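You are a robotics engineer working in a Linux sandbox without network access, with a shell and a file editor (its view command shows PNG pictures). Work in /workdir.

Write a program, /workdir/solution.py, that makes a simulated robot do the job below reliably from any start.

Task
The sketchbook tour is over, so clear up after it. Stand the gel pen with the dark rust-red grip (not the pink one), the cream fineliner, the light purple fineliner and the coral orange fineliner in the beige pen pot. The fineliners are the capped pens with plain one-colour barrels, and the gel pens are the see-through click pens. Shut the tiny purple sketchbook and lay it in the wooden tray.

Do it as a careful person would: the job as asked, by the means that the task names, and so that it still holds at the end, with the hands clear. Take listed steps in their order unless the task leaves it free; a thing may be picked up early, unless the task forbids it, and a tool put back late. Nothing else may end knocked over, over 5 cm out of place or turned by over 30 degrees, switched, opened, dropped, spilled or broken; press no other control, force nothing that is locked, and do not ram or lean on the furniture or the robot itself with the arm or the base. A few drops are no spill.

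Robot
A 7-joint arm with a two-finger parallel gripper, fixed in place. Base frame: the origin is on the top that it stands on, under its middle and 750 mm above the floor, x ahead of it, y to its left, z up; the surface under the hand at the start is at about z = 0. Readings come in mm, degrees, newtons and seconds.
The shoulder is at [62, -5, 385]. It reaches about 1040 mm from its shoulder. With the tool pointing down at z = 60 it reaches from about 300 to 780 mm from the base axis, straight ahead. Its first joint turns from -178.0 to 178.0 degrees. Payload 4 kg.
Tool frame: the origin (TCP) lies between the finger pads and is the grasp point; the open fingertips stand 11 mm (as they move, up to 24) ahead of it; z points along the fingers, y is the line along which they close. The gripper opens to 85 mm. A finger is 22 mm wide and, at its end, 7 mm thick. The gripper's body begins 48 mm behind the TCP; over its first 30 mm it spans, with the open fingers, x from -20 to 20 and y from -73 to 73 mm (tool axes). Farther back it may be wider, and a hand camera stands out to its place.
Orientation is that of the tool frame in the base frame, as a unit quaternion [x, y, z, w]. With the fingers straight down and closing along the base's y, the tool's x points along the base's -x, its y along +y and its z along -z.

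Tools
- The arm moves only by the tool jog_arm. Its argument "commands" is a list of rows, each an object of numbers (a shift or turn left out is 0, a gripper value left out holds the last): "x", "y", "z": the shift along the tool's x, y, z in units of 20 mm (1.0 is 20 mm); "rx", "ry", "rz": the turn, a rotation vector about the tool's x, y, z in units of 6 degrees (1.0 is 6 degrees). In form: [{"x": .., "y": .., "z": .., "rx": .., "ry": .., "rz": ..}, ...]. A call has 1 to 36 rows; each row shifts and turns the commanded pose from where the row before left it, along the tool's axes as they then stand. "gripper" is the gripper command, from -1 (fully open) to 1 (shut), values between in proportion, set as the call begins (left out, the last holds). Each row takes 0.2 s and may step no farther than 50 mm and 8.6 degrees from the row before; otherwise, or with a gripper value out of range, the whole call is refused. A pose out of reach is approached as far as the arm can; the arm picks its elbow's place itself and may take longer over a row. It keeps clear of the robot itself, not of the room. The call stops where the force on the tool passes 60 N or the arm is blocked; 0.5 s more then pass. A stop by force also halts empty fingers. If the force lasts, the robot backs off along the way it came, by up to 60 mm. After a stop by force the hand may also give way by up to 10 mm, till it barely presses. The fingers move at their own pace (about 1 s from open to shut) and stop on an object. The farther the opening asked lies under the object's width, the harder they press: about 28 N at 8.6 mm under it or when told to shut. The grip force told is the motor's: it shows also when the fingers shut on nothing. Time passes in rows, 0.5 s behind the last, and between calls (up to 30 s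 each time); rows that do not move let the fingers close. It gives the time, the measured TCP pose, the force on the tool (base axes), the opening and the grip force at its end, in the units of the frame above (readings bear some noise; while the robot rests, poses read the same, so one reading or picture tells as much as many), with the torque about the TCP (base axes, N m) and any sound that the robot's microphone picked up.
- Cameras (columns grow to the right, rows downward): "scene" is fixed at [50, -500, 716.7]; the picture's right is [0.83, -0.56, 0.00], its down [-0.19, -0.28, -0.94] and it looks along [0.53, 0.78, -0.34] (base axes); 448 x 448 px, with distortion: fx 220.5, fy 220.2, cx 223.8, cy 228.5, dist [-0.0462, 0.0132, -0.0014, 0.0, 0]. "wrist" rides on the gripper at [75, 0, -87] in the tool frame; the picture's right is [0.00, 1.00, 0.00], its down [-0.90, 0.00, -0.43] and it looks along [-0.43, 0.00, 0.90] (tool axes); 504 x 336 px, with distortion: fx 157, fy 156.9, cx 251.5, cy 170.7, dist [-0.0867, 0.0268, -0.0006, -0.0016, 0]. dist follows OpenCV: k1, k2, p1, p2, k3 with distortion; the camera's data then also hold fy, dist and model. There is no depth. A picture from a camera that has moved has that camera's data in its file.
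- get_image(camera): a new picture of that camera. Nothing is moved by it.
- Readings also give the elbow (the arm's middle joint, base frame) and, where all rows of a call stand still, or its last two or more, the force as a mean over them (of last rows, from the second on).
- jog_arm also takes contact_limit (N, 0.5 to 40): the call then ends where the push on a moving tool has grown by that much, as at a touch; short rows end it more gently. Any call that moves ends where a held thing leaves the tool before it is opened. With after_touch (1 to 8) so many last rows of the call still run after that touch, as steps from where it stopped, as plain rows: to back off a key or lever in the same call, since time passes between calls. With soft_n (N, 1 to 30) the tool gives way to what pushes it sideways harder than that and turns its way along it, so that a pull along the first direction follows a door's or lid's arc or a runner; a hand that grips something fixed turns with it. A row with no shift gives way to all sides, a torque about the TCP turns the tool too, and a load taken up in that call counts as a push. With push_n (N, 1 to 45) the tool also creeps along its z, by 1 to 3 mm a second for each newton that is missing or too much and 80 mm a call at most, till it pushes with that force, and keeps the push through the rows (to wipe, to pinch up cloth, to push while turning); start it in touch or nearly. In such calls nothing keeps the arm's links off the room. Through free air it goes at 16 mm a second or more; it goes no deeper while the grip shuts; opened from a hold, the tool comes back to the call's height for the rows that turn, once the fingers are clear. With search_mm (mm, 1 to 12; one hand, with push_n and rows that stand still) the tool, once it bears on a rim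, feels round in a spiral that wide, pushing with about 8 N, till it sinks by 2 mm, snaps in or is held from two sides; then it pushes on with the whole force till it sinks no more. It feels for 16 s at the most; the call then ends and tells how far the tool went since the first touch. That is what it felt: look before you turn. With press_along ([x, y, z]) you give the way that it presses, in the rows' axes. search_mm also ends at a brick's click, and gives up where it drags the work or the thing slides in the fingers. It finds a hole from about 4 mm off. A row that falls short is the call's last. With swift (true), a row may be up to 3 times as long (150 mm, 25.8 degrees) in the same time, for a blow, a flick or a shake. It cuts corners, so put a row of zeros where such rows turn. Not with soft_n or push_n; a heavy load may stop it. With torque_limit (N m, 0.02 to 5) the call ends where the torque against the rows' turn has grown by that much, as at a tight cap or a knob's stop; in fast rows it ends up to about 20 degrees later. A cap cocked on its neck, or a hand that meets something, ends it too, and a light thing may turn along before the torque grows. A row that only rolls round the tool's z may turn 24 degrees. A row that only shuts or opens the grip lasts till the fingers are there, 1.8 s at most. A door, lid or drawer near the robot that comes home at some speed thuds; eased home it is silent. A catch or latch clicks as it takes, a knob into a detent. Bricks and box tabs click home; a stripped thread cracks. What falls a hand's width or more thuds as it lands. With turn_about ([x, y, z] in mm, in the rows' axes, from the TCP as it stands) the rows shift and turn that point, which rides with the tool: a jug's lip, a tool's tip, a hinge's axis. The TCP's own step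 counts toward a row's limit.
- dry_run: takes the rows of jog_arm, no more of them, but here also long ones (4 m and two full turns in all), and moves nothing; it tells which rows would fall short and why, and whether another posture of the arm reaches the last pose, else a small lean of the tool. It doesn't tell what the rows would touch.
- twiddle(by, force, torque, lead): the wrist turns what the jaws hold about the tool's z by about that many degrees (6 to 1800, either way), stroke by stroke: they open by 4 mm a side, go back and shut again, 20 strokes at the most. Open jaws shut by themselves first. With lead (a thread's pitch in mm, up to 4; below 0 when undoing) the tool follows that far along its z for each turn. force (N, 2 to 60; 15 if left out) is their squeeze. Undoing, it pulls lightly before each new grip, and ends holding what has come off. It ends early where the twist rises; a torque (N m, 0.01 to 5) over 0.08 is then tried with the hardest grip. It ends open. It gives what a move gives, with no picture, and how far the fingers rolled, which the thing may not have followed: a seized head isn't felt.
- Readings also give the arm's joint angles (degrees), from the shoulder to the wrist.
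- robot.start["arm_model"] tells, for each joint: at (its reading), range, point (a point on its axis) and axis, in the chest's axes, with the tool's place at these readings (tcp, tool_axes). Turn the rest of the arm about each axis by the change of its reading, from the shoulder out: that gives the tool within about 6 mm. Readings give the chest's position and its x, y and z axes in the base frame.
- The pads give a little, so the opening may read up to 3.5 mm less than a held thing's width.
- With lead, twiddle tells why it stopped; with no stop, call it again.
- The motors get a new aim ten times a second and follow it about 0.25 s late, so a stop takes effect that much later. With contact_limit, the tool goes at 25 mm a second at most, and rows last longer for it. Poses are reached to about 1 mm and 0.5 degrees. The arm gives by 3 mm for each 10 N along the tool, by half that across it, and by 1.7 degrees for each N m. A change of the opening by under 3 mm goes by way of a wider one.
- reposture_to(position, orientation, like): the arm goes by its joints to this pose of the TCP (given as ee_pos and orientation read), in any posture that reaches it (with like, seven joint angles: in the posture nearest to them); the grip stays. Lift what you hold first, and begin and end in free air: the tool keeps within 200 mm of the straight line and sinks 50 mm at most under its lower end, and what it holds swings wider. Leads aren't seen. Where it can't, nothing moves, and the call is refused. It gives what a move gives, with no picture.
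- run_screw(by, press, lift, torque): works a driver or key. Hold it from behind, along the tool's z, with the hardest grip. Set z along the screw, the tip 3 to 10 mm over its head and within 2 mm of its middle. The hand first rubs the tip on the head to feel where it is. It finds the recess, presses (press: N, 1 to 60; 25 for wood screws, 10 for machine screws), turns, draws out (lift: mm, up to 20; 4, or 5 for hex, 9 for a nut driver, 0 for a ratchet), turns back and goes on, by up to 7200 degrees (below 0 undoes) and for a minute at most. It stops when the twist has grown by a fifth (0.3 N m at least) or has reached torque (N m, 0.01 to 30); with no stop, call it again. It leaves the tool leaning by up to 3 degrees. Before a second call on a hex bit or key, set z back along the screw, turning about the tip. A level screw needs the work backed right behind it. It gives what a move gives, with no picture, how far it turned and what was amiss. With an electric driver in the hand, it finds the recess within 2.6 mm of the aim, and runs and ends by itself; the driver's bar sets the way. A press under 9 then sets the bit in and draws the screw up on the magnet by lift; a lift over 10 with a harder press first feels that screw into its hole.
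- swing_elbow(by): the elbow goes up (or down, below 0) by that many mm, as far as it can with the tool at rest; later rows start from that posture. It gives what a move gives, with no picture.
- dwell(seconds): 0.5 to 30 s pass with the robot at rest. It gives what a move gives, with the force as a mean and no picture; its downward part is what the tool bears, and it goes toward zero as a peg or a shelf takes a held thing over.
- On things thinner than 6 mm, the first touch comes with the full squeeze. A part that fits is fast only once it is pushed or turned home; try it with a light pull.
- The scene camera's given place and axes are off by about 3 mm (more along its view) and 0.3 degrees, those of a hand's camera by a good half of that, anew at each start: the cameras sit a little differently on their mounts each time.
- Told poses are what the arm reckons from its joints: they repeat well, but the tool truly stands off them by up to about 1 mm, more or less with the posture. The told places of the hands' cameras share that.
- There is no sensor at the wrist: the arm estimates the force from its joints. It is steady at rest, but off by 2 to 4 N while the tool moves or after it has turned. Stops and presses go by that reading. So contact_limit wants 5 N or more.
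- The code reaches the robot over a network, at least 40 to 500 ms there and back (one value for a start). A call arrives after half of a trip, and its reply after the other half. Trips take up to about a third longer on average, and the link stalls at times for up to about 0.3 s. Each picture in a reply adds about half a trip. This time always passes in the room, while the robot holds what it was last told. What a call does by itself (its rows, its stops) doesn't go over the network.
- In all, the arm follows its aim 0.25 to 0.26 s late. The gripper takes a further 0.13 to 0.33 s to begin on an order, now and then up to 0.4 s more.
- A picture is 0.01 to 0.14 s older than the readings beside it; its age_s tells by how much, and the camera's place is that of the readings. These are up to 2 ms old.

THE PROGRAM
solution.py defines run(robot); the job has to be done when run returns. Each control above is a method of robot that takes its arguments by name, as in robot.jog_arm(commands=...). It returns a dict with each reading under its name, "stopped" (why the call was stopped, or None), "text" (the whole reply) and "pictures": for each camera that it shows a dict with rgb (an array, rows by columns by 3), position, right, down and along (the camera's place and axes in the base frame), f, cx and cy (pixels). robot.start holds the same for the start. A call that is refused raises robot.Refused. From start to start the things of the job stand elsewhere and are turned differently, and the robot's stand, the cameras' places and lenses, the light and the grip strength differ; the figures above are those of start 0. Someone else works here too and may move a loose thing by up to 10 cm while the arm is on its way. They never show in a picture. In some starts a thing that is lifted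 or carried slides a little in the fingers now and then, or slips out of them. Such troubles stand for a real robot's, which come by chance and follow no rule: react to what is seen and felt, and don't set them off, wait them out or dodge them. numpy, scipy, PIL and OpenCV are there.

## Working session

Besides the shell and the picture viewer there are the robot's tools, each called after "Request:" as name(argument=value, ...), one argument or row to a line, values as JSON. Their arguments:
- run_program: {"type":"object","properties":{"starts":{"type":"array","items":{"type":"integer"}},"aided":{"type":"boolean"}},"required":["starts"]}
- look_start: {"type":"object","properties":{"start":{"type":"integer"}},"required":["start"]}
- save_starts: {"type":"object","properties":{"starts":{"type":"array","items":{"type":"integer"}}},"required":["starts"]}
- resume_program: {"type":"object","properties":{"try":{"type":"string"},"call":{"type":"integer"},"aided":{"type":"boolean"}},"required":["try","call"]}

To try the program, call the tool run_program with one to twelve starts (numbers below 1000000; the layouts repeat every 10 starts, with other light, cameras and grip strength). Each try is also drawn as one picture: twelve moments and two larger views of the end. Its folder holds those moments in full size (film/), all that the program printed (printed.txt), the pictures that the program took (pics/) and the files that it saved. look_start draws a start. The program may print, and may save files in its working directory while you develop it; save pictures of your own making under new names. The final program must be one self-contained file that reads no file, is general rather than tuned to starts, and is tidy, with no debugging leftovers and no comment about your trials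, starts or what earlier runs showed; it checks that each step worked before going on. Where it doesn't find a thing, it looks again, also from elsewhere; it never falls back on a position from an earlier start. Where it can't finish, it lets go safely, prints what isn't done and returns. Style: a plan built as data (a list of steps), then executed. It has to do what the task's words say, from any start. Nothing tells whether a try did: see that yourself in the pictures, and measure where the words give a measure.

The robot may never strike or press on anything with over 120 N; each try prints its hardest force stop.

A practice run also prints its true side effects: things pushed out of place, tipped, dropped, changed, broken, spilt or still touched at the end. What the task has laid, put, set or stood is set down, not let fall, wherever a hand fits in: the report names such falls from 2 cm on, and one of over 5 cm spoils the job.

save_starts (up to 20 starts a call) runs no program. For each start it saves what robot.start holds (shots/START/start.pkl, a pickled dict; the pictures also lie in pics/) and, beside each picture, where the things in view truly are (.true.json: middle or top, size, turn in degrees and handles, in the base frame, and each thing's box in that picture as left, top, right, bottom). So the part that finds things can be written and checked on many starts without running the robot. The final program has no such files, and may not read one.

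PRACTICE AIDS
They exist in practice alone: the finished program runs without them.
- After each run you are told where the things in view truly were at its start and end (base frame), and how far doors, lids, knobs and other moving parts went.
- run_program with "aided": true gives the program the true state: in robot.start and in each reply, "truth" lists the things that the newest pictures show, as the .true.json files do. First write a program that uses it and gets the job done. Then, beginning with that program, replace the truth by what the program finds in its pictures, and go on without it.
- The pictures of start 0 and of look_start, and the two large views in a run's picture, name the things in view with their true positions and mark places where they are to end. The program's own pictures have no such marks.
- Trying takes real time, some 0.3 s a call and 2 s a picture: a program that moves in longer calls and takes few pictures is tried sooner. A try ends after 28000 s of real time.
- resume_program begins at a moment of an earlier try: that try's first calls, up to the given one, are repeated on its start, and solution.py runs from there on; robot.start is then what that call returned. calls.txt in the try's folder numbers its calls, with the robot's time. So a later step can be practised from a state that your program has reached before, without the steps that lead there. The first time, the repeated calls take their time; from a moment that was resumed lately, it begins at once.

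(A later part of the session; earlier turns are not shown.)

Request:
run_program(
  starts=[100,101,102,103,104,105,106,107,108,109],
)

```text
start 100: the program ran to its end; ended at 724 s after 411 calls; force stops 0; side effects: none; picture: runs/010_start100/film.png
truly, at the start (base frame, mm): gel pen middle [730.0, 280.0, 6.0], turned 38.0 degrees; pen pot middle [409.0, 75.0, 44.0], turned 96.0 degrees; fineliner pen middle [487.0, 272.0, 5.0], turned -33.0 degrees; fineliner pen middle [515.0, 268.0, 5.0], turned -44.0 degrees; fineliner pen middle [497.0, 234.0, 5.0], turned 135.0 degrees; tiny sketchbook cover middle [613.0, 205.0, 18.0], turned to 115.0 degrees (shut 0.0, open 180.0); wooden display tray middle [897.0, 31.0, 9.0], turned -15.0 degrees; watercolour card middle [300.0, 170.0, 0.0], turned -5.0 degrees
truly, at the end (base frame, mm): pen pot middle [409.0, 75.0, 44.0], turned 96.0 degrees; fineliner pen middle [410.0, 51.0, 75.0], turned -150.0 degrees; fineliner pen middle [434.0, 73.0, 76.0], turned -154.0 degrees; tiny sketchbook cover middle [851.0, 44.0, 14.0], turned to -0.0 degrees (shut 0.0, open 180.0); wooden display tray middle [894.0, 32.0, 9.0], turned -14.0 degrees; gel pen middle [695.0, 232.0, 7.0], turned -132.0 degrees; drawing card middle [900.0, 165.0, 0.0], turned 4.0 degrees; cobalt gel pen middle [657.0, 229.0, 7.0], turned -119.0 degrees; light gel pen middle [719.0, 257.0, 6.0], turned 43.0 degrees; navy gel pen middle [694.0, 261.0, 6.0], turned 46.0 degrees; tiny notebook cover middle [883.0, 302.0, 7.0], turned to -0.0 degrees (shut 0.0, open 180.0); tiny notebook middle [884.0, 303.0, 3.0], turned -8.0 degrees; fineliner pen middle [562.0, 259.0, 5.0], turned -60.0 degrees; drawing card middle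 [1015.0, 160.0, 0.0], turned -7.0 degrees; tin lid middle [1010.0, 310.0, 26.0], turned 10.0 degrees; round tin middle [1010.0, 310.0, 14.0], turned 10.0 degrees
truly, parts that move: tiny sketchbook cover turns from 0 (shut) to 180 (open) degrees: 115 at the start, -0 to 115 on the way, -0 at the end; fourteenth tiny sketchbook leaf turns from 0 (shut) to 180 (open) degrees: -0 at the start, -0 to -0 on the way, -0 at the end; tiny notebook cover turns from 0 (shut) to 180 (open) degrees: -0 at the start, -0 to -0 on the way, -0 at the end; tiny sketchbook charm turns from -70 (shut) to 70 (open) degrees: 0 at the start, -70 to 0.1 on the way, -0 at the end; navy pen button slides from 0 (shut) to 6 (open) mm: -0 at the start, -0 to -0 on the way, -0 at the end; rust pen button slides from 0 (shut) to 6 (open) mm: -0 at the start, -0 to -0 on the way, -0 at the end; coral pen button slides from 0 (shut) to 6 (open) mm: -0 at the start, -0 to -0 on the way, -0 at the end; cobalt pen button slides from 0 (shut) to 6 (open) mm: -0 at the start, -0 to -0 on the way, -0 at the end
Setback in 'press its cover home': the tiny sketchbook does not stay where it was seen
Setback in 'press its cover home': the tiny sketchbook does not stay where it was seen
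Setback in 'press its cover home': the tiny sketchbook does not stay where it was seen
Setback in 'press its cover home': the tiny sketchbook does not stay where it was seen
Setback in 'press its cover home': the tiny sketchbook does not stay where it was seen
Setback in 'press its cover home': the tiny sketchbook does not stay where it was seen
Not done: press its cover home

start 101: the program ran to its end; ended at 394 s after 187 calls; force stops 0; side effects: none; picture: runs/010_start101/film.png
truly, at the start (base frame, mm): gel pen middle [531.0, 134.0, 6.0], turned -97.0 degrees; pen pot middle [584.0, 598.0, 44.0], turned -86.0 degrees; fineliner pen middle [696.0, 312.0, 5.0], turned -168.0 degrees; fineliner pen middle [674.0, 295.0, 5.0], turned -179.0 degrees; fineliner pen middle [663.0, 332.0, 5.0], turned 0.0 degrees; tiny sketchbook cover middle [560.0, 270.0, 18.0], turned to 115.0 degrees (shut 0.0, open 180.0); wooden display tray middle [295.0, 268.0, 9.0], turned -97.0 degrees; tiny notebook cover middle [438.0, 10.0, 7.0], turned to -0.0 degrees (shut 0.0, open 180.0); fineliner pen middle [659.0, -65.0, 5.0], turned 47.0 degrees; fineliner pen middle [669.0, -43.0, 5.0], turned 46.0 degrees; fineliner pen middle [679.0, -22.0, 5.0], turned 44.0 degrees; light gel pen middle [521.0, 158.0, 6.0], turned -92.0 degrees; tin lid middle [354.0, -85.0, 26.0], turned -125.0 degrees; navy gel pen middle [543.0, 173.0, 6.0], turned -89.0 degrees; pen cap middle [708.0, -83.0, 6.0], turned 46.0 degrees; pen cap middle [717.0, -63.0, 6.0], turned 44.0 degrees
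truly, at the end (base frame, mm): gel pen middle [588.0, 605.0, 58.0], turned -29.0 degrees; pen pot middle [584.0, 598.0, 44.0], turned -86.0 degrees; fineliner pen middle [599.0, 618.0, 76.0], turned -3.0 degrees; fineliner pen middle [566.0, 616.0, 75.0], turned -2.0 degrees; tiny sketchbook cover middle [295.0, 268.0, 14.0], turned to -0.0 degrees (shut 0.0, open 180.0); tiny sketchbook middle [296.0, 268.0, 8.0], turned -97.0 degrees; wooden display tray middle [294.0, 269.0, 9.0], turned -97.0 degrees; drawing card middle [329.0, 96.0, 0.0], turned -131.0 degrees; gel pen middle [521.0, 194.0, 7.0], turned 93.0 degrees; drawing card middle [244.0, 18.0, 0.0], turned -142.0 degrees; cobalt gel pen middle [546.0, 222.0, 7.0], turned 106.0 degrees; light gel pen middle [521.0, 159.0, 6.0], turned -91.0 degrees; navy gel pen middle [543.0, 173.0, 6.0], turned -89.0 degrees; fineliner pen middle [634.0, 268.0, 5.0], turned 165.0 degrees; picture card middle [163.0, -71.0, 0.0], turned -126.0 degrees; tin lid middle [354.0, -85.0, 26.0], turned -125.0 degrees
truly, parts that move: tiny sketchbook cover turns from 0 (shut) to 180 (open) degrees: 115 at the start, -0 to 115 on the way, -0 at the end; tiny notebook cover turns from 0 (shut) to 180 (open) degrees: -0 at the start, -0 to -0 on the way, -0 at the end; fourteenth tiny sketchbook leaf turns from 0 (shut) to 180 (open) degrees: -0 at the start, -0 to -0 on the way, -0 at the end; tiny sketchbook charm turns from -70 (shut) to 70 (open) degrees: 0 at the start, -70 to 1.9 on the way, -0 at the end; navy pen button slides from 0 (shut) to 6 (open) mm: -0 at the start, -0 to -0 on the way, -0 at the end; sky pen button slides from 0 (shut) to 6 (open) mm: -0 at the start, -0 to -0 on the way, -0 at the end; rust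 pen button slides from 0 (shut) to 6 (open) mm: -0 at the start, -0 to -0 on the way, -0 at the end; cobalt pen button slides from 0 (shut) to 6 (open) mm: -0 at the start, -0 to -0 on the way, -0 at the end
Setback in 'shut the sketchbook': the cover is still open
All done.

start 102: the program ran to its end; ended at 392 s after 211 calls; force stops 0; side effects: sketchbook was dropped, not set down; tiny sketchbook was let fall 13 cm into its place; picture: runs/010_start102/film.png
truly, at the start (base frame, mm): gel pen middle [531.0, 134.0, 6.0], turned -97.0 degrees; pen pot middle [520.0, 629.0, 44.0], turned 127.0 degrees; fineliner pen middle [696.0, 312.0, 5.0], turned -168.0 degrees; fineliner pen middle [674.0, 295.0, 5.0], turned -179.0 degrees; fineliner pen middle [663.0, 332.0, 5.0], turned 0.0 degrees; tiny sketchbook cover middle [560.0, 270.0, 18.0], turned to 115.0 degrees (shut 0.0, open 180.0); wooden display tray middle [373.0, 355.0, 9.0], turned 66.0 degrees; tin lid middle [354.0, -85.0, 26.0], turned -125.0 degrees; stapler lever middle [492.0, -266.0, 35.0], turned to -9.0 degrees (shut -9.0, open 0.0); round tin middle [354.0, -85.0, 14.0], turned -125.0 degrees; tiny notebook cover middle [438.0, 10.0, 7.0], turned to -0.0 degrees (shut 0.0, open 180.0); embosser lever middle [402.0, -360.0, 54.0], turned to -14.0 degrees (shut -14.0, open 0.0); stapler middle [495.0, -269.0, 17.0], turned -135.0 degrees; eraser middle [262.0, -148.0, 6.0], turned -65.0 degrees
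truly, at the end (base frame, mm): gel pen middle [521.0, 636.0, 58.0], turned -18.0 degrees; pen pot middle [520.0, 629.0, 44.0], turned 127.0 degrees; fineliner pen middle [509.0, 648.0, 73.0], turned 1.0 degrees; fineliner pen middle [531.0, 651.0, 74.0], turned -4.0 degrees; fineliner pen middle [499.0, 644.0, 77.0], turned -2.0 degrees; tiny sketchbook cover middle [376.0, 355.0, 14.0], turned to -0.0 degrees (shut 0.0, open 180.0); wooden display tray middle [374.0, 356.0, 9.0], turned 66.0 degrees; coral pen button middle [453.0, 189.0, 5.0], slid to -0.0 (shut 0.0, open 6.0); cobalt pen button middle [480.0, 203.0, 5.0], slid to -0.0 (shut 0.0, open 6.0); drawing card middle [329.0, 96.0, 0.0], turned -131.0 degrees; gel pen middle [521.0, 194.0, 7.0], turned 93.0 degrees; cobalt gel pen middle [546.0, 222.0, 7.0], turned 106.0 degrees; light gel pen middle [521.0, 159.0, 6.0], turned -91.0 degrees; navy gel pen middle [543.0, 173.0, 6.0], turned -89.0 degrees; fineliner pen middle [634.0, 268.0, 5.0], turned 165.0 degrees; drawing card middle [244.0, 18.0, 0.0], turned -142.0 degrees
truly, parts that move: tiny sketchbook cover turns from 0 (shut) to 180 (open) degrees: 115 at the start, -0 to 115 on the way, -0 at the end; stapler lever turns from -9 (shut) to 0 (open) degrees: -9 at the start, -9 to -9 on the way, -9 at the end; tiny notebook cover turns from 0 (shut) to 180 (open) degrees: -0 at the start, -0 to -0 on the way, -0 at the end; embosser lever turns from -14 (shut) to 0 (open) degrees: -14 at the start, -14 to -14 on the way, -14 at the end; fourteenth tiny sketchbook leaf turns from 0 (shut) to 180 (open) degrees: -0 at the start, -0 to -0 on the way, -0 at the end; tiny sketchbook charm turns from -70 (shut) to 70 (open) degrees: 0 at the start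, -70 to 3.4 on the way, -0 at the end; navy pen button slides from 0 (shut) to 6 (open) mm: -0 at the start, -0 to -0 on the way, -0 at the end; sky pen button slides from 0 (shut) to 6 (open) mm: -0 at the start, -0 to -0 on the way, -0 at the end
Setback in 'lay the sketchbook in the tray': a move was stopped (stopped in row 3: the held thing left the tool; the commanded pose is now the measured one)
Setback in 'lay the sketchbook in the tray': a move was stopped (the held thing left the tool; the commanded pose is now the measured one)
All done.

start 103: the program ran to its end; ended at 331 s after 171 calls; force stops 0; side effects: none; picture: runs/010_start103/film.png
truly, at the start (base frame, mm): gel pen middle [531.0, 134.0, 6.0], turned -97.0 degrees; pen pot middle [507.0, 578.0, 44.0], turned -158.0 degrees; fineliner pen middle [696.0, 312.0, 5.0], turned -168.0 degrees; fineliner pen middle [674.0, 295.0, 5.0], turned -179.0 degrees; fineliner pen middle [663.0, 332.0, 5.0], turned 0.0 degrees; tiny sketchbook cover middle [560.0, 270.0, 18.0], turned to 115.0 degrees (shut 0.0, open 180.0); wooden display tray middle [318.0, 349.0, 9.0], turned -53.0 degrees; fourteenth tiny sketchbook leaf middle [578.0, 289.0, 9.0], turned to -0.0 degrees (shut 0.0, open 180.0); cobalt gel pen middle [546.0, 222.0, 7.0], turned 106.0 degrees; gel pen middle [521.0, 194.0, 7.0], turned 93.0 degrees; navy gel pen middle [543.0, 173.0, 6.0], turned -89.0 degrees; light gel pen middle [521.0, 158.0, 6.0], turned -92.0 degrees; fineliner pen middle [635.0, 268.0, 5.0], turned 165.0 degrees; pen cap middle [649.0, 319.0, 6.0], turned 165.0 degrees; pen cap middle [664.0, 274.0, 6.0], turned 0.0 degrees; drawing card middle [329.0, 96.0, 0.0], turned -131.0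 degrees
truly, at the end (base frame, mm): gel pen middle [509.0, 585.0, 58.0], turned -19.0 degrees; pen pot middle [507.0, 578.0, 44.0], turned -158.0 degrees; fineliner pen middle [496.0, 597.0, 74.0], turned 2.0 degrees; fineliner pen middle [519.0, 599.0, 74.0], turned -4.0 degrees; fineliner pen middle [489.0, 589.0, 76.0], turned -1.0 degrees; tiny sketchbook cover middle [317.0, 351.0, 14.0], turned to -0.0 degrees (shut 0.0, open 180.0); wooden display tray middle [319.0, 351.0, 9.0], turned -53.0 degrees; drawing card middle [329.0, 96.0, 0.0], turned -131.0 degrees; gel pen middle [521.0, 194.0, 7.0], turned 93.0 degrees; cobalt gel pen middle [546.0, 222.0, 7.0], turned 106.0 degrees; light gel pen middle [521.0, 158.0, 6.0], turned -92.0 degrees; navy gel pen middle [543.0, 173.0, 6.0], turned -89.0 degrees; drawing card middle [244.0, 18.0, 0.0], turned -142.0 degrees; fineliner pen middle [634.0, 267.0, 5.0], turned 166.0 degrees; tiny notebook cover middle [438.0, 10.0, 7.0], turned to -0.0 degrees (shut 0.0, open 180.0)
truly, parts that move: tiny sketchbook cover turns from 0 (shut) to 180 (open) degrees: 115 at the start, -0 to 115 on the way, -0 at the end; fourteenth tiny sketchbook leaf turns from 0 (shut) to 180 (open) degrees: -0 at the start, -0 to -0 on the way, -0 at the end; tiny notebook cover turns from 0 (shut) to 180 (open) degrees: -0 at the start, -0 to -0 on the way, -0 at the end; tiny sketchbook charm turns from -70 (shut) to 70 (open) degrees: 0 at the start, -70 to 1.9 on the way, -0 at the end; navy pen button slides from 0 (shut) to 6 (open) mm: -0 at the start, -0 to -0 on the way, -0 at the end; sky pen button slides from 0 (shut) to 6 (open) mm: -0 at the start, -0 to -0 on the way, -0 at the end; rust pen button slides from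 0 (shut) to 6 (open) mm: -0 at the start, -0 to -0 on the way, -0 at the end; cobalt pen button slides from 0 (shut) to 6 (open) mm: -0 at the start, -0 to -0 on the way, -0 at the end
All done.

start 104: the program ran to its end; ended at 360 s after 179 calls; force stops 0; side effects: none; picture: runs/010_start104/film.png
truly, at the start (base frame, mm): gel pen middle [531.0, 134.0, 6.0], turned -97.0 degrees; pen pot middle [475.0, 511.0, 44.0], turned 99.0 degrees; fineliner pen middle [696.0, 312.0, 5.0], turned -168.0 degrees; fineliner pen middle [674.0, 295.0, 5.0], turned -179.0 degrees; fineliner pen middle [663.0, 332.0, 5.0], turned 0.0 degrees; tiny sketchbook cover middle [560.0, 270.0, 18.0], turned to 115.0 degrees (shut 0.0, open 180.0); wooden display tray middle [251.0, 254.0, 9.0], turned 99.0 degrees; gel pen middle [521.0, 194.0, 7.0], turned 93.0 degrees; cobalt gel pen middle [546.0, 222.0, 7.0], turned 106.0 degrees; navy gel pen middle [543.0, 173.0, 6.0], turned -89.0 degrees; light gel pen middle [521.0, 158.0, 6.0], turned -92.0 degrees; fourteenth tiny sketchbook leaf middle [578.0, 289.0, 9.0], turned to -0.0 degrees (shut 0.0, open 180.0); fineliner pen middle [635.0, 268.0, 5.0], turned 165.0 degrees; pen cap middle [664.0, 274.0, 6.0], turned 0.0 degrees; pen cap middle [649.0, 319.0, 6.0], turned 165.0 degrees; drawing card middle [329.0, 96.0, 0.0], turned -131.0 degrees
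truly, at the end (base frame, mm): gel pen middle [476.0, 519.0, 58.0], turned -16.0 degrees; pen pot middle [475.0, 511.0, 44.0], turned 99.0 degrees; fineliner pen middle [460.0, 527.0, 73.0], turned 21.0 degrees; fineliner pen middle [481.0, 535.0, 76.0], turned 15.0 degrees; fineliner pen middle [450.0, 521.0, 77.0], turned 0.0 degrees; tiny sketchbook cover middle [252.0, 254.0, 14.0], turned to -0.0 degrees (shut 0.0, open 180.0); wooden display tray middle [251.0, 254.0, 9.0], turned 99.0 degrees; drawing card middle [329.0, 96.0, 0.0], turned -131.0 degrees; gel pen middle [521.0, 194.0, 7.0], turned 93.0 degrees; drawing card middle [244.0, 18.0, 0.0], turned -142.0 degrees; light gel pen middle [521.0, 159.0, 6.0], turned -90.0 degrees; cobalt gel pen middle [546.0, 222.0, 7.0], turned 106.0 degrees; tiny notebook cover middle [438.0, 10.0, 7.0], turned to -0.0 degrees (shut 0.0, open 180.0); navy gel pen middle [543.0, 173.0, 6.0], turned -89.0 degrees; tiny notebook middle [438.0, 10.0, 3.0], turned -143.0 degrees; tin lid middle [354.0, -85.0, 26.0], turned -125.0 degrees
truly, parts that move: tiny sketchbook cover turns from 0 (shut) to 180 (open) degrees: 115 at the start, -0 to 115 on the way, -0 at the end; fourteenth tiny sketchbook leaf turns from 0 (shut) to 180 (open) degrees: -0 at the start, -0 to -0 on the way, -0 at the end; tiny notebook cover turns from 0 (shut) to 180 (open) degrees: -0 at the start, -0 to -0 on the way, -0 at the end; tiny sketchbook charm turns from -70 (shut) to 70 (open) degrees: 0 at the start, -70 to 1.3 on the way, -0 at the end; sky pen button slides from 0 (shut) to 6 (open) mm: -0 at the start, -0 to -0 on the way, -0 at the end; rust pen button slides from 0 (shut) to 6 (open) mm: -0 at the start, -0 to -0 on the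 way, -0 at the end; navy pen button slides from 0 (shut) to 6 (open) mm: -0 at the start, -0 to -0 on the way, -0 at the end; cobalt pen button slides from 0 (shut) to 6 (open) mm: -0 at the start, -0 to -0 on the way, -0 at the end
All done.

start 105: the program ran to its end; ended at 768 s after 425 calls; force stops 0; side effects: none; picture: runs/010_start105/film.png
truly, at the start (base frame, mm): gel pen middle [630.0, 280.0, 6.0], turned 38.0 degrees; pen pot middle [402.0, 5.0, 44.0], turned 176.0 degrees; fineliner pen middle [387.0, 272.0, 5.0], turned -33.0 degrees; fineliner pen middle [415.0, 268.0, 5.0], turned -44.0 degrees; fineliner pen middle [397.0, 234.0, 5.0], turned 135.0 degrees; tiny sketchbook cover middle [513.0, 205.0, 18.0], turned to 115.0 degrees (shut 0.0, open 180.0); tiny sketchbook middle [486.0, 205.0, 3.0], turned 1.0 degrees; wooden display tray middle [823.0, -76.0, 9.0], turned -29.0 degrees; lamp arm middle [381.0, 518.0, 428.0], turned to -0.0 degrees (shut 0.0, open 50.0); pen cap middle [416.0, 233.0, 6.0], turned -60.0 degrees; pen cap middle [375.0, 228.0, 6.0], turned -44.0 degrees; fourteenth tiny sketchbook leaf middle [486.0, 205.0, 9.0], turned to -0.0 degrees (shut 0.0, open 180.0); pen cap middle [356.0, 225.0, 6.0], turned -33.0 degrees; pen cap middle [437.0, 276.0, 6.0], turned 135.0 degrees; fineliner pen middle [462.0, 259.0, 5.0], turned -60.0 degrees; cobalt gel pen middle [557.0, 229.0, 7.0], turned -119.0 degrees
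truly, at the end (base frame, mm): pen pot middle [402.0, 5.0, 44.0], turned 176.0 degrees; tiny sketchbook cover middle [785.0, -55.0, 15.0], turned to 2.2 degrees (shut 0.0, open 180.0); wooden display tray middle [823.0, -75.0, 9.0], turned -29.0 degrees; drawing card middle [800.0, 165.0, 0.0], turned 4.0 degrees; gel pen middle [595.0, 232.0, 7.0], turned -132.0 degrees; cobalt gel pen middle [557.0, 229.0, 7.0], turned -119.0 degrees; drawing card middle [915.0, 160.0, 0.0], turned -7.0 degrees; light gel pen middle [620.0, 257.0, 5.0], turned 46.0 degrees; navy gel pen middle [594.0, 261.0, 6.0], turned 46.0 degrees; tiny notebook cover middle [783.0, 302.0, 7.0], turned to -0.0 degrees (shut 0.0, open 180.0); tiny notebook middle [784.0, 303.0, 3.0], turned -8.0 degrees; fineliner pen middle [462.0, 259.0, 5.0], turned -60.0 degrees; tin lid middle [910.0, 310.0, 26.0], turned 10.0 degrees; round tin middle [910.0, 310.0, 14.0], turned 10.0 degrees; picture card middle [1035.0, 165.0, 0.0], turned 9.0 degrees
truly, parts that move: tiny sketchbook cover turns from 0 (shut) to 180 (open) degrees: 115 at the start, -0 to 115 on the way, 2.2 at the end; lamp arm turns from 0 (shut) to 50 (open) degrees: -0 at the start, -0 to -0 on the way, -0 at the end; fourteenth tiny sketchbook leaf turns from 0 (shut) to 180 (open) degrees: -0 at the start, -0 to -0 on the way, -0 at the end; tiny notebook cover turns from 0 (shut) to 180 (open) degrees: -0 at the start, -0 to -0 on the way, -0 at the end; tiny sketchbook charm turns from -70 (shut) to 70 (open) degrees: 0 at the start, -70 to 3.3 on the way, -0 at the end; navy pen button slides from 0 (shut) to 6 (open) mm: -0 at the start, -0 to -0 on the way, -0 at the end; rust pen button slides from 0 (shut) to 6 (open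) mm: -0 at the start, -0 to -0 on the way, -0 at the end; coral pen button slides from 0 (shut) to 6 (open) mm: -0 at the start, -0 to -0 on the way, -0 at the end
Setback in 'press its cover home': the tiny sketchbook does not stay where it was seen
Setback in 'press its cover home': the tiny sketchbook does not stay where it was seen
Setback in 'press its cover home': the tiny sketchbook does not stay where it was seen
Setback in 'press its cover home': the tiny sketchbook does not stay where it was seen
Setback in 'press its cover home': the tiny sketchbook does not stay where it was seen
Setback in 'press its cover home': the tiny sketchbook does not stay where it was seen
Not done: press its cover home

start 106: the program ran to its end; ended at 303 s after 171 calls; force stops 0; side effects: none; picture: runs/010_start106/film.png
truly, at the start (base frame, mm): gel pen middle [531.0, 134.0, 6.0], turned -97.0 degrees; pen pot middle [530.0, 387.0, 44.0], turned 51.0 degrees; fineliner pen middle [696.0, 312.0, 5.0], turned -168.0 degrees; fineliner pen middle [674.0, 295.0, 5.0], turned -179.0 degrees; fineliner pen middle [663.0, 332.0, 5.0], turned 0.0 degrees; tiny sketchbook cover middle [560.0, 270.0, 18.0], turned to 115.0 degrees (shut 0.0, open 180.0); wooden display tray middle [299.0, 405.0, 9.0], turned -115.0 degrees; lamp arm middle [875.0, 142.0, 428.0], turned to -0.0 degrees (shut 0.0, open 50.0); light gel pen middle [521.0, 158.0, 6.0], turned -92.0 degrees; navy gel pen middle [543.0, 173.0, 6.0], turned -89.0 degrees; gel pen middle [521.0, 194.0, 7.0], turned 93.0 degrees; cobalt gel pen middle [546.0, 222.0, 7.0], turned 106.0 degrees; tiny notebook cover middle [438.0, 10.0, 7.0], turned to -0.0 degrees (shut 0.0, open 180.0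); fourteenth tiny sketchbook leaf middle [578.0, 289.0, 9.0], turned to -0.0 degrees (shut 0.0, open 180.0); fineliner pen middle [635.0, 268.0, 5.0], turned 165.0 degrees
truly, at the end (base frame, mm): gel pen middle [530.0, 395.0, 58.0], turned -11.0 degrees; pen pot middle [530.0, 387.0, 44.0], turned 51.0 degrees; fineliner pen middle [536.0, 410.0, 75.0], turned 13.0 degrees; fineliner pen middle [504.0, 393.0, 75.0], turned 10.0 degrees; tiny sketchbook cover middle [302.0, 403.0, 14.0], turned to -0.0 degrees (shut 0.0, open 180.0); wooden display tray middle [299.0, 407.0, 9.0], turned -115.0 degrees; coral pen button middle [453.0, 189.0, 5.0], slid to -0.0 (shut 0.0, open 6.0); cobalt pen button middle [480.0, 203.0, 5.0], slid to -0.0 (shut 0.0, open 6.0); drawing card middle [329.0, 96.0, 0.0], turned -131.0 degrees; gel pen middle [521.0, 194.0, 7.0], turned 93.0 degrees; cobalt gel pen middle [546.0, 222.0, 7.0], turned 106.0 degrees; light gel pen middle [521.0, 158.0, 6.0], turned -92.0 degrees; drawing card middle [244.0, 18.0, 0.0], turned -142.0 degrees; navy gel pen middle [543.0, 173.0, 6.0], turned -89.0 degrees; fineliner pen middle [634.0, 268.0, 5.0], turned 165.0 degrees
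truly, parts that move: tiny sketchbook cover turns from 0 (shut) to 180 (open) degrees: 115 at the start, -0 to 115 on the way, -0 at the end; lamp arm turns from 0 (shut) to 50 (open) degrees: -0 at the start, -0 to -0 on the way, -0 at the end; tiny notebook cover turns from 0 (shut) to 180 (open) degrees: -0 at the start, -0 to -0 on the way, -0 at the end; fourteenth tiny sketchbook leaf turns from 0 (shut) to 180 (open) degrees: -0 at the start, -0 to -0 on the way, -0 at the end; rust pen button slides from 0 (shut) to 6 (open) mm: -0 at the start, -0 to -0 on the way, -0 at the end; sky pen button slides from 0 (shut) to 6 (open) mm: -0 at the start, -0 to -0 on the way, -0 at the end; coral pen button slides from 0 (shut) to 6 (open) mm: -0 at the start, -0 to -0 on the way, -0 at the end; cobalt pen button slides from 0 (shut) to 6 (open) mm: -0 at the start, -0 to -0 on the way, -0 at the end
All done.

start 107: the program ran to its end; ended at 361 s after 184 calls; force stops 0; side effects: none; picture: runs/010_start107/film.png
truly, at the start (base frame, mm): gel pen middle [531.0, 134.0, 6.0], turned -97.0 degrees; pen pot middle [563.0, 550.0, 44.0], turned -150.0 degrees; fineliner pen middle [696.0, 312.0, 5.0], turned -168.0 degrees; fineliner pen middle [674.0, 295.0, 5.0], turned -179.0 degrees; fineliner pen middle [663.0, 332.0, 5.0], turned 0.0 degrees; tiny sketchbook cover middle [560.0, 270.0, 18.0], turned to 115.0 degrees (shut 0.0, open 180.0); wooden display tray middle [216.0, 287.0, 9.0], turned -73.0 degrees
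truly, at the end (base frame, mm): gel pen middle [566.0, 557.0, 58.0], turned -34.0 degrees; pen pot middle [563.0, 550.0, 44.0], turned -150.0 degrees; fineliner pen middle [552.0, 569.0, 74.0], turned 5.0 degrees; fineliner pen middle [575.0, 571.0, 75.0], turned 1.0 degrees; fineliner pen middle [541.0, 561.0, 72.0], turned 101.0 degrees; tiny sketchbook cover middle [217.0, 287.0, 14.0], turned to -0.0 degrees (shut 0.0, open 180.0); wooden display tray middle [216.0, 287.0, 9.0], turned -73.0 degrees; drawing card middle [329.0, 96.0, 0.0], turned -131.0 degrees; gel pen middle [521.0, 194.0, 7.0], turned 93.0 degrees; drawing card middle [244.0, 18.0, 0.0], turned -142.0 degrees; light gel pen middle [521.0, 159.0, 6.0], turned -91.0 degrees; cobalt gel pen middle [546.0, 222.0, 7.0], turned 106.0 degrees; navy gel pen middle [543.0, 173.0, 6.0], turned -89.0 degrees; tiny notebook cover middle [438.0, 10.0, 7.0], turned to -0.0 degrees (shut 0.0, open 180.0); tiny notebook middle [438.0, 10.0, 3.0], turned -143.0 degrees; tin lid middle [354.0, -85.0, 26.0], turned -125.0 degrees
truly, parts that move: tiny sketchbook cover turns from 0 (shut) to 180 (open) degrees: 115 at the start, -0 to 115 on the way, -0 at the end; fourteenth tiny sketchbook leaf turns from 0 (shut) to 180 (open) degrees: -0 at the start, -0 to -0 on the way, -0 at the end; tiny notebook cover turns from 0 (shut) to 180 (open) degrees: -0 at the start, -0 to -0 on the way, -0 at the end; tiny sketchbook charm turns from -70 (shut) to 70 (open) degrees: 0 at the start, -70 to 1 on the way, -0 at the end; navy pen button slides from 0 (shut) to 6 (open) mm: -0 at the start, -0 to -0 on the way, -0 at the end; sky pen button slides from 0 (shut) to 6 (open) mm: -0 at the start, -0 to -0 on the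 way, -0 at the end; rust pen button slides from 0 (shut) to 6 (open) mm: -0 at the start, -0 to -0 on the way, -0 at the end; cobalt pen button slides from 0 (shut) to 6 (open) mm: -0 at the start, -0 to -0 on the way, -0 at the end
All done.

start 108: the program ran to its end; ended at 396 s after 183 calls; force stops 0; side effects: none; picture: runs/010_start108/film.png
truly, at the start (base frame, mm): gel pen middle [531.0, 134.0, 6.0], turned -97.0 degrees; pen pot middle [679.0, 716.0, 44.0], turned -161.0 degrees; fineliner pen middle [696.0, 312.0, 5.0], turned -168.0 degrees; fineliner pen middle [674.0, 295.0, 5.0], turned -179.0 degrees; fineliner pen middle [663.0, 332.0, 5.0], turned 0.0 degrees; tiny sketchbook cover middle [560.0, 270.0, 18.0], turned to 115.0 degrees (shut 0.0, open 180.0); wooden display tray middle [357.0, 315.0, 9.0], turned -136.0 degrees; stapler lever middle [492.0, -266.0, 35.0], turned to -9.0 degrees (shut -9.0, open 0.0); tin lid middle [354.0, -85.0, 26.0], turned -125.0 degrees; stapler middle [495.0, -269.0, 17.0], turned -135.0 degrees; round tin middle [354.0, -85.0, 14.0], turned -125.0 degrees; embosser lever middle [402.0, -360.0, 54.0], turned to -14.0 degrees (shut -14.0, open 0.0); tiny notebook cover middle [438.0, 10.0, 7.0], turned to -0.0 degrees (shut 0.0, open 180.0); fineliner pen middle [659.0, -65.0, 5.0], turned 47.0 degrees; fineliner pen middle [669.0, -43.0, 5.0], turned 46.0 degrees; fineliner pen middle [679.0, -22.0, 5.0], turned 44.0 degrees
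truly, at the end (base frame, mm): gel pen middle [683.0, 719.0, 59.0], turned -8.0 degrees; pen pot middle [679.0, 716.0, 44.0], turned -161.0 degrees; fineliner pen middle [682.0, 737.0, 73.0], turned -17.0 degrees; fineliner pen middle [701.0, 727.0, 75.0], turned -31.0 degrees; fineliner pen middle [673.0, 741.0, 76.0], turned -35.0 degrees; tiny sketchbook cover middle [358.0, 311.0, 14.0], turned to -0.0 degrees (shut 0.0, open 180.0); wooden display tray middle [357.0, 316.0, 9.0], turned -136.0 degrees; coral pen button middle [453.0, 189.0, 5.0], slid to -0.0 (shut 0.0, open 6.0); gel pen middle [521.0, 194.0, 7.0], turned 93.0 degrees; drawing card middle [329.0, 96.0, 0.0], turned -131.0 degrees; cobalt gel pen middle [546.0, 222.0, 7.0], turned 106.0 degrees; navy gel pen middle [543.0, 173.0, 6.0], turned -89.0 degrees; fineliner pen middle [634.0, 268.0, 5.0], turned 165.0 degrees; drawing card middle [244.0, 18.0, 0.0], turned -142.0 degrees
truly, parts that move: tiny sketchbook cover turns from 0 (shut) to 180 (open) degrees: 115 at the start, -0 to 115 on the way, -0 at the end; stapler lever turns from -9 (shut) to 0 (open) degrees: -9 at the start, -9 to -9 on the way, -9 at the end; embosser lever turns from -14 (shut) to 0 (open) degrees: -14 at the start, -14 to -14 on the way, -14 at the end; tiny notebook cover turns from 0 (shut) to 180 (open) degrees: -0 at the start, -0 to -0 on the way, -0 at the end; fourteenth tiny sketchbook leaf turns from 0 (shut) to 180 (open) degrees: -0 at the start, -0 to -0 on the way, -0 at the end; tiny sketchbook charm turns from -70 (shut) to 70 (open) degrees: 0 at the start, -70 to 3.8 on the way, -0 at the end; navy pen button slides from 0 (shut) to 6 (open) mm: -0 at the start, -0 to -0 on the way, -0 at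 the end; rust pen button slides from 0 (shut) to 6 (open) mm: -0 at the start, -0 to -0 on the way, -0 at the end
All done.

start 109: the program ran to its end; ended at 688 s after 400 calls; force stops 0; side effects: none; picture: runs/010_start109/film.png
truly, at the start (base frame, mm): gel pen middle [531.0, 134.0, 6.0], turned -97.0 degrees; pen pot middle [330.0, 414.0, 44.0], turned -157.0 degrees; fineliner pen middle [696.0, 312.0, 5.0], turned -168.0 degrees; fineliner pen middle [674.0, 295.0, 5.0], turned -179.0 degrees; fineliner pen middle [663.0, 332.0, 5.0], turned 0.0 degrees; tiny sketchbook cover middle [560.0, 270.0, 18.0], turned to 115.0 degrees (shut 0.0, open 180.0); wooden display tray middle [160.0, 288.0, 9.0], turned -165.0 degrees; tin lid middle [354.0, -85.0, 26.0], turned -125.0 degrees; stapler lever middle [492.0, -266.0, 35.0], turned to -9.0 degrees (shut -9.0, open 0.0); tiny notebook cover middle [438.0, 10.0, 7.0], turned to -0.0 degrees (shut 0.0, open 180.0); round tin middle [354.0, -85.0, 14.0], turned -125.0 degrees; fineliner pen middle [659.0, -65.0, 5.0], turned 47.0 degrees; stapler middle [495.0, -269.0, 17.0], turned -135.0 degrees; fineliner pen middle [669.0, -43.0, 5.0], turned 46.0 degrees; fineliner pen middle [679.0, -22.0, 5.0], turned 44.0 degrees; embosser lever middle [402.0, -360.0, 54.0], turned to -14.0 degrees (shut -14.0, open 0.0)
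truly, at the end (base frame, mm): gel pen middle [328.0, 421.0, 58.0], turned 4.0 degrees; pen pot middle [330.0, 414.0, 44.0], turned -157.0 degrees; fineliner pen middle [314.0, 421.0, 70.0], turned -48.0 degrees; fineliner pen middle [332.0, 436.0, 72.0], turned 22.0 degrees; fineliner pen middle [305.0, 416.0, 75.0], turned 27.0 degrees; tiny sketchbook cover middle [160.0, 285.0, 15.0], turned to 2.0 degrees (shut 0.0, open 180.0); tiny sketchbook middle [160.0, 286.0, 8.0], turned -75.0 degrees; wooden display tray middle [160.0, 288.0, 9.0], turned -165.0 degrees; drawing card middle [329.0, 96.0, 0.0], turned -131.0 degrees; drawing card middle [244.0, 18.0, 0.0], turned -142.0 degrees; cobalt gel pen middle [546.0, 222.0, 7.0], turned 106.0 degrees; light gel pen middle [521.0, 159.0, 6.0], turned -91.0 degrees; navy gel pen middle [543.0, 173.0, 6.0], turned -89.0 degrees; tiny notebook cover middle [438.0, 10.0, 7.0], turned to -0.0 degrees (shut 0.0, open 180.0); tiny notebook middle [438.0, 10.0, 3.0], turned -143.0 degrees; fineliner pen middle [634.0, 268.0, 5.0], turned 165.0 degrees
truly, parts that move: tiny sketchbook cover turns from 0 (shut) to 180 (open) degrees: 115 at the start, -0 to 115 on the way, 2 at the end; stapler lever turns from -9 (shut) to 0 (open) degrees: -9 at the start, -9 to -9 on the way, -9 at the end; tiny notebook cover turns from 0 (shut) to 180 (open) degrees: -0 at the start, -0 to -0 on the way, -0 at the end; embosser lever turns from -14 (shut) to 0 (open) degrees: -14 at the start, -14 to -14 on the way, -14 at the end; fourteenth tiny sketchbook leaf turns from 0 (shut) to 180 (open) degrees: -0 at the start, -0 to -0 on the way, -0 at the end; tiny sketchbook charm turns from -70 (shut) to 70 (open) degrees: 0 at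 the start, -70 to 1.4 on the way, -0 at the end; sky pen button slides from 0 (shut) to 6 (open) mm: -0 at the start, -0 to -0 on the way, -0 at the end; rust pen button slides from 0 (shut) to 6 (open) mm: -0 at the start, -0 to -0 on the way, -0 at the end
Setback in 'press its cover home': the tiny sketchbook does not stay where it was seen
Setback in 'press its cover home': the tiny sketchbook does not stay where it was seen
Setback in 'press its cover home': the tiny sketchbook does not stay where it was seen
Setback in 'press its cover home': the tiny sketchbook does not stay where it was seen
Setback in 'press its cover home': the tiny sketchbook does not stay where it was seen
Setback in 'press its cover home': the tiny sketchbook does not stay where it was seen
Not done: press its cover home
```

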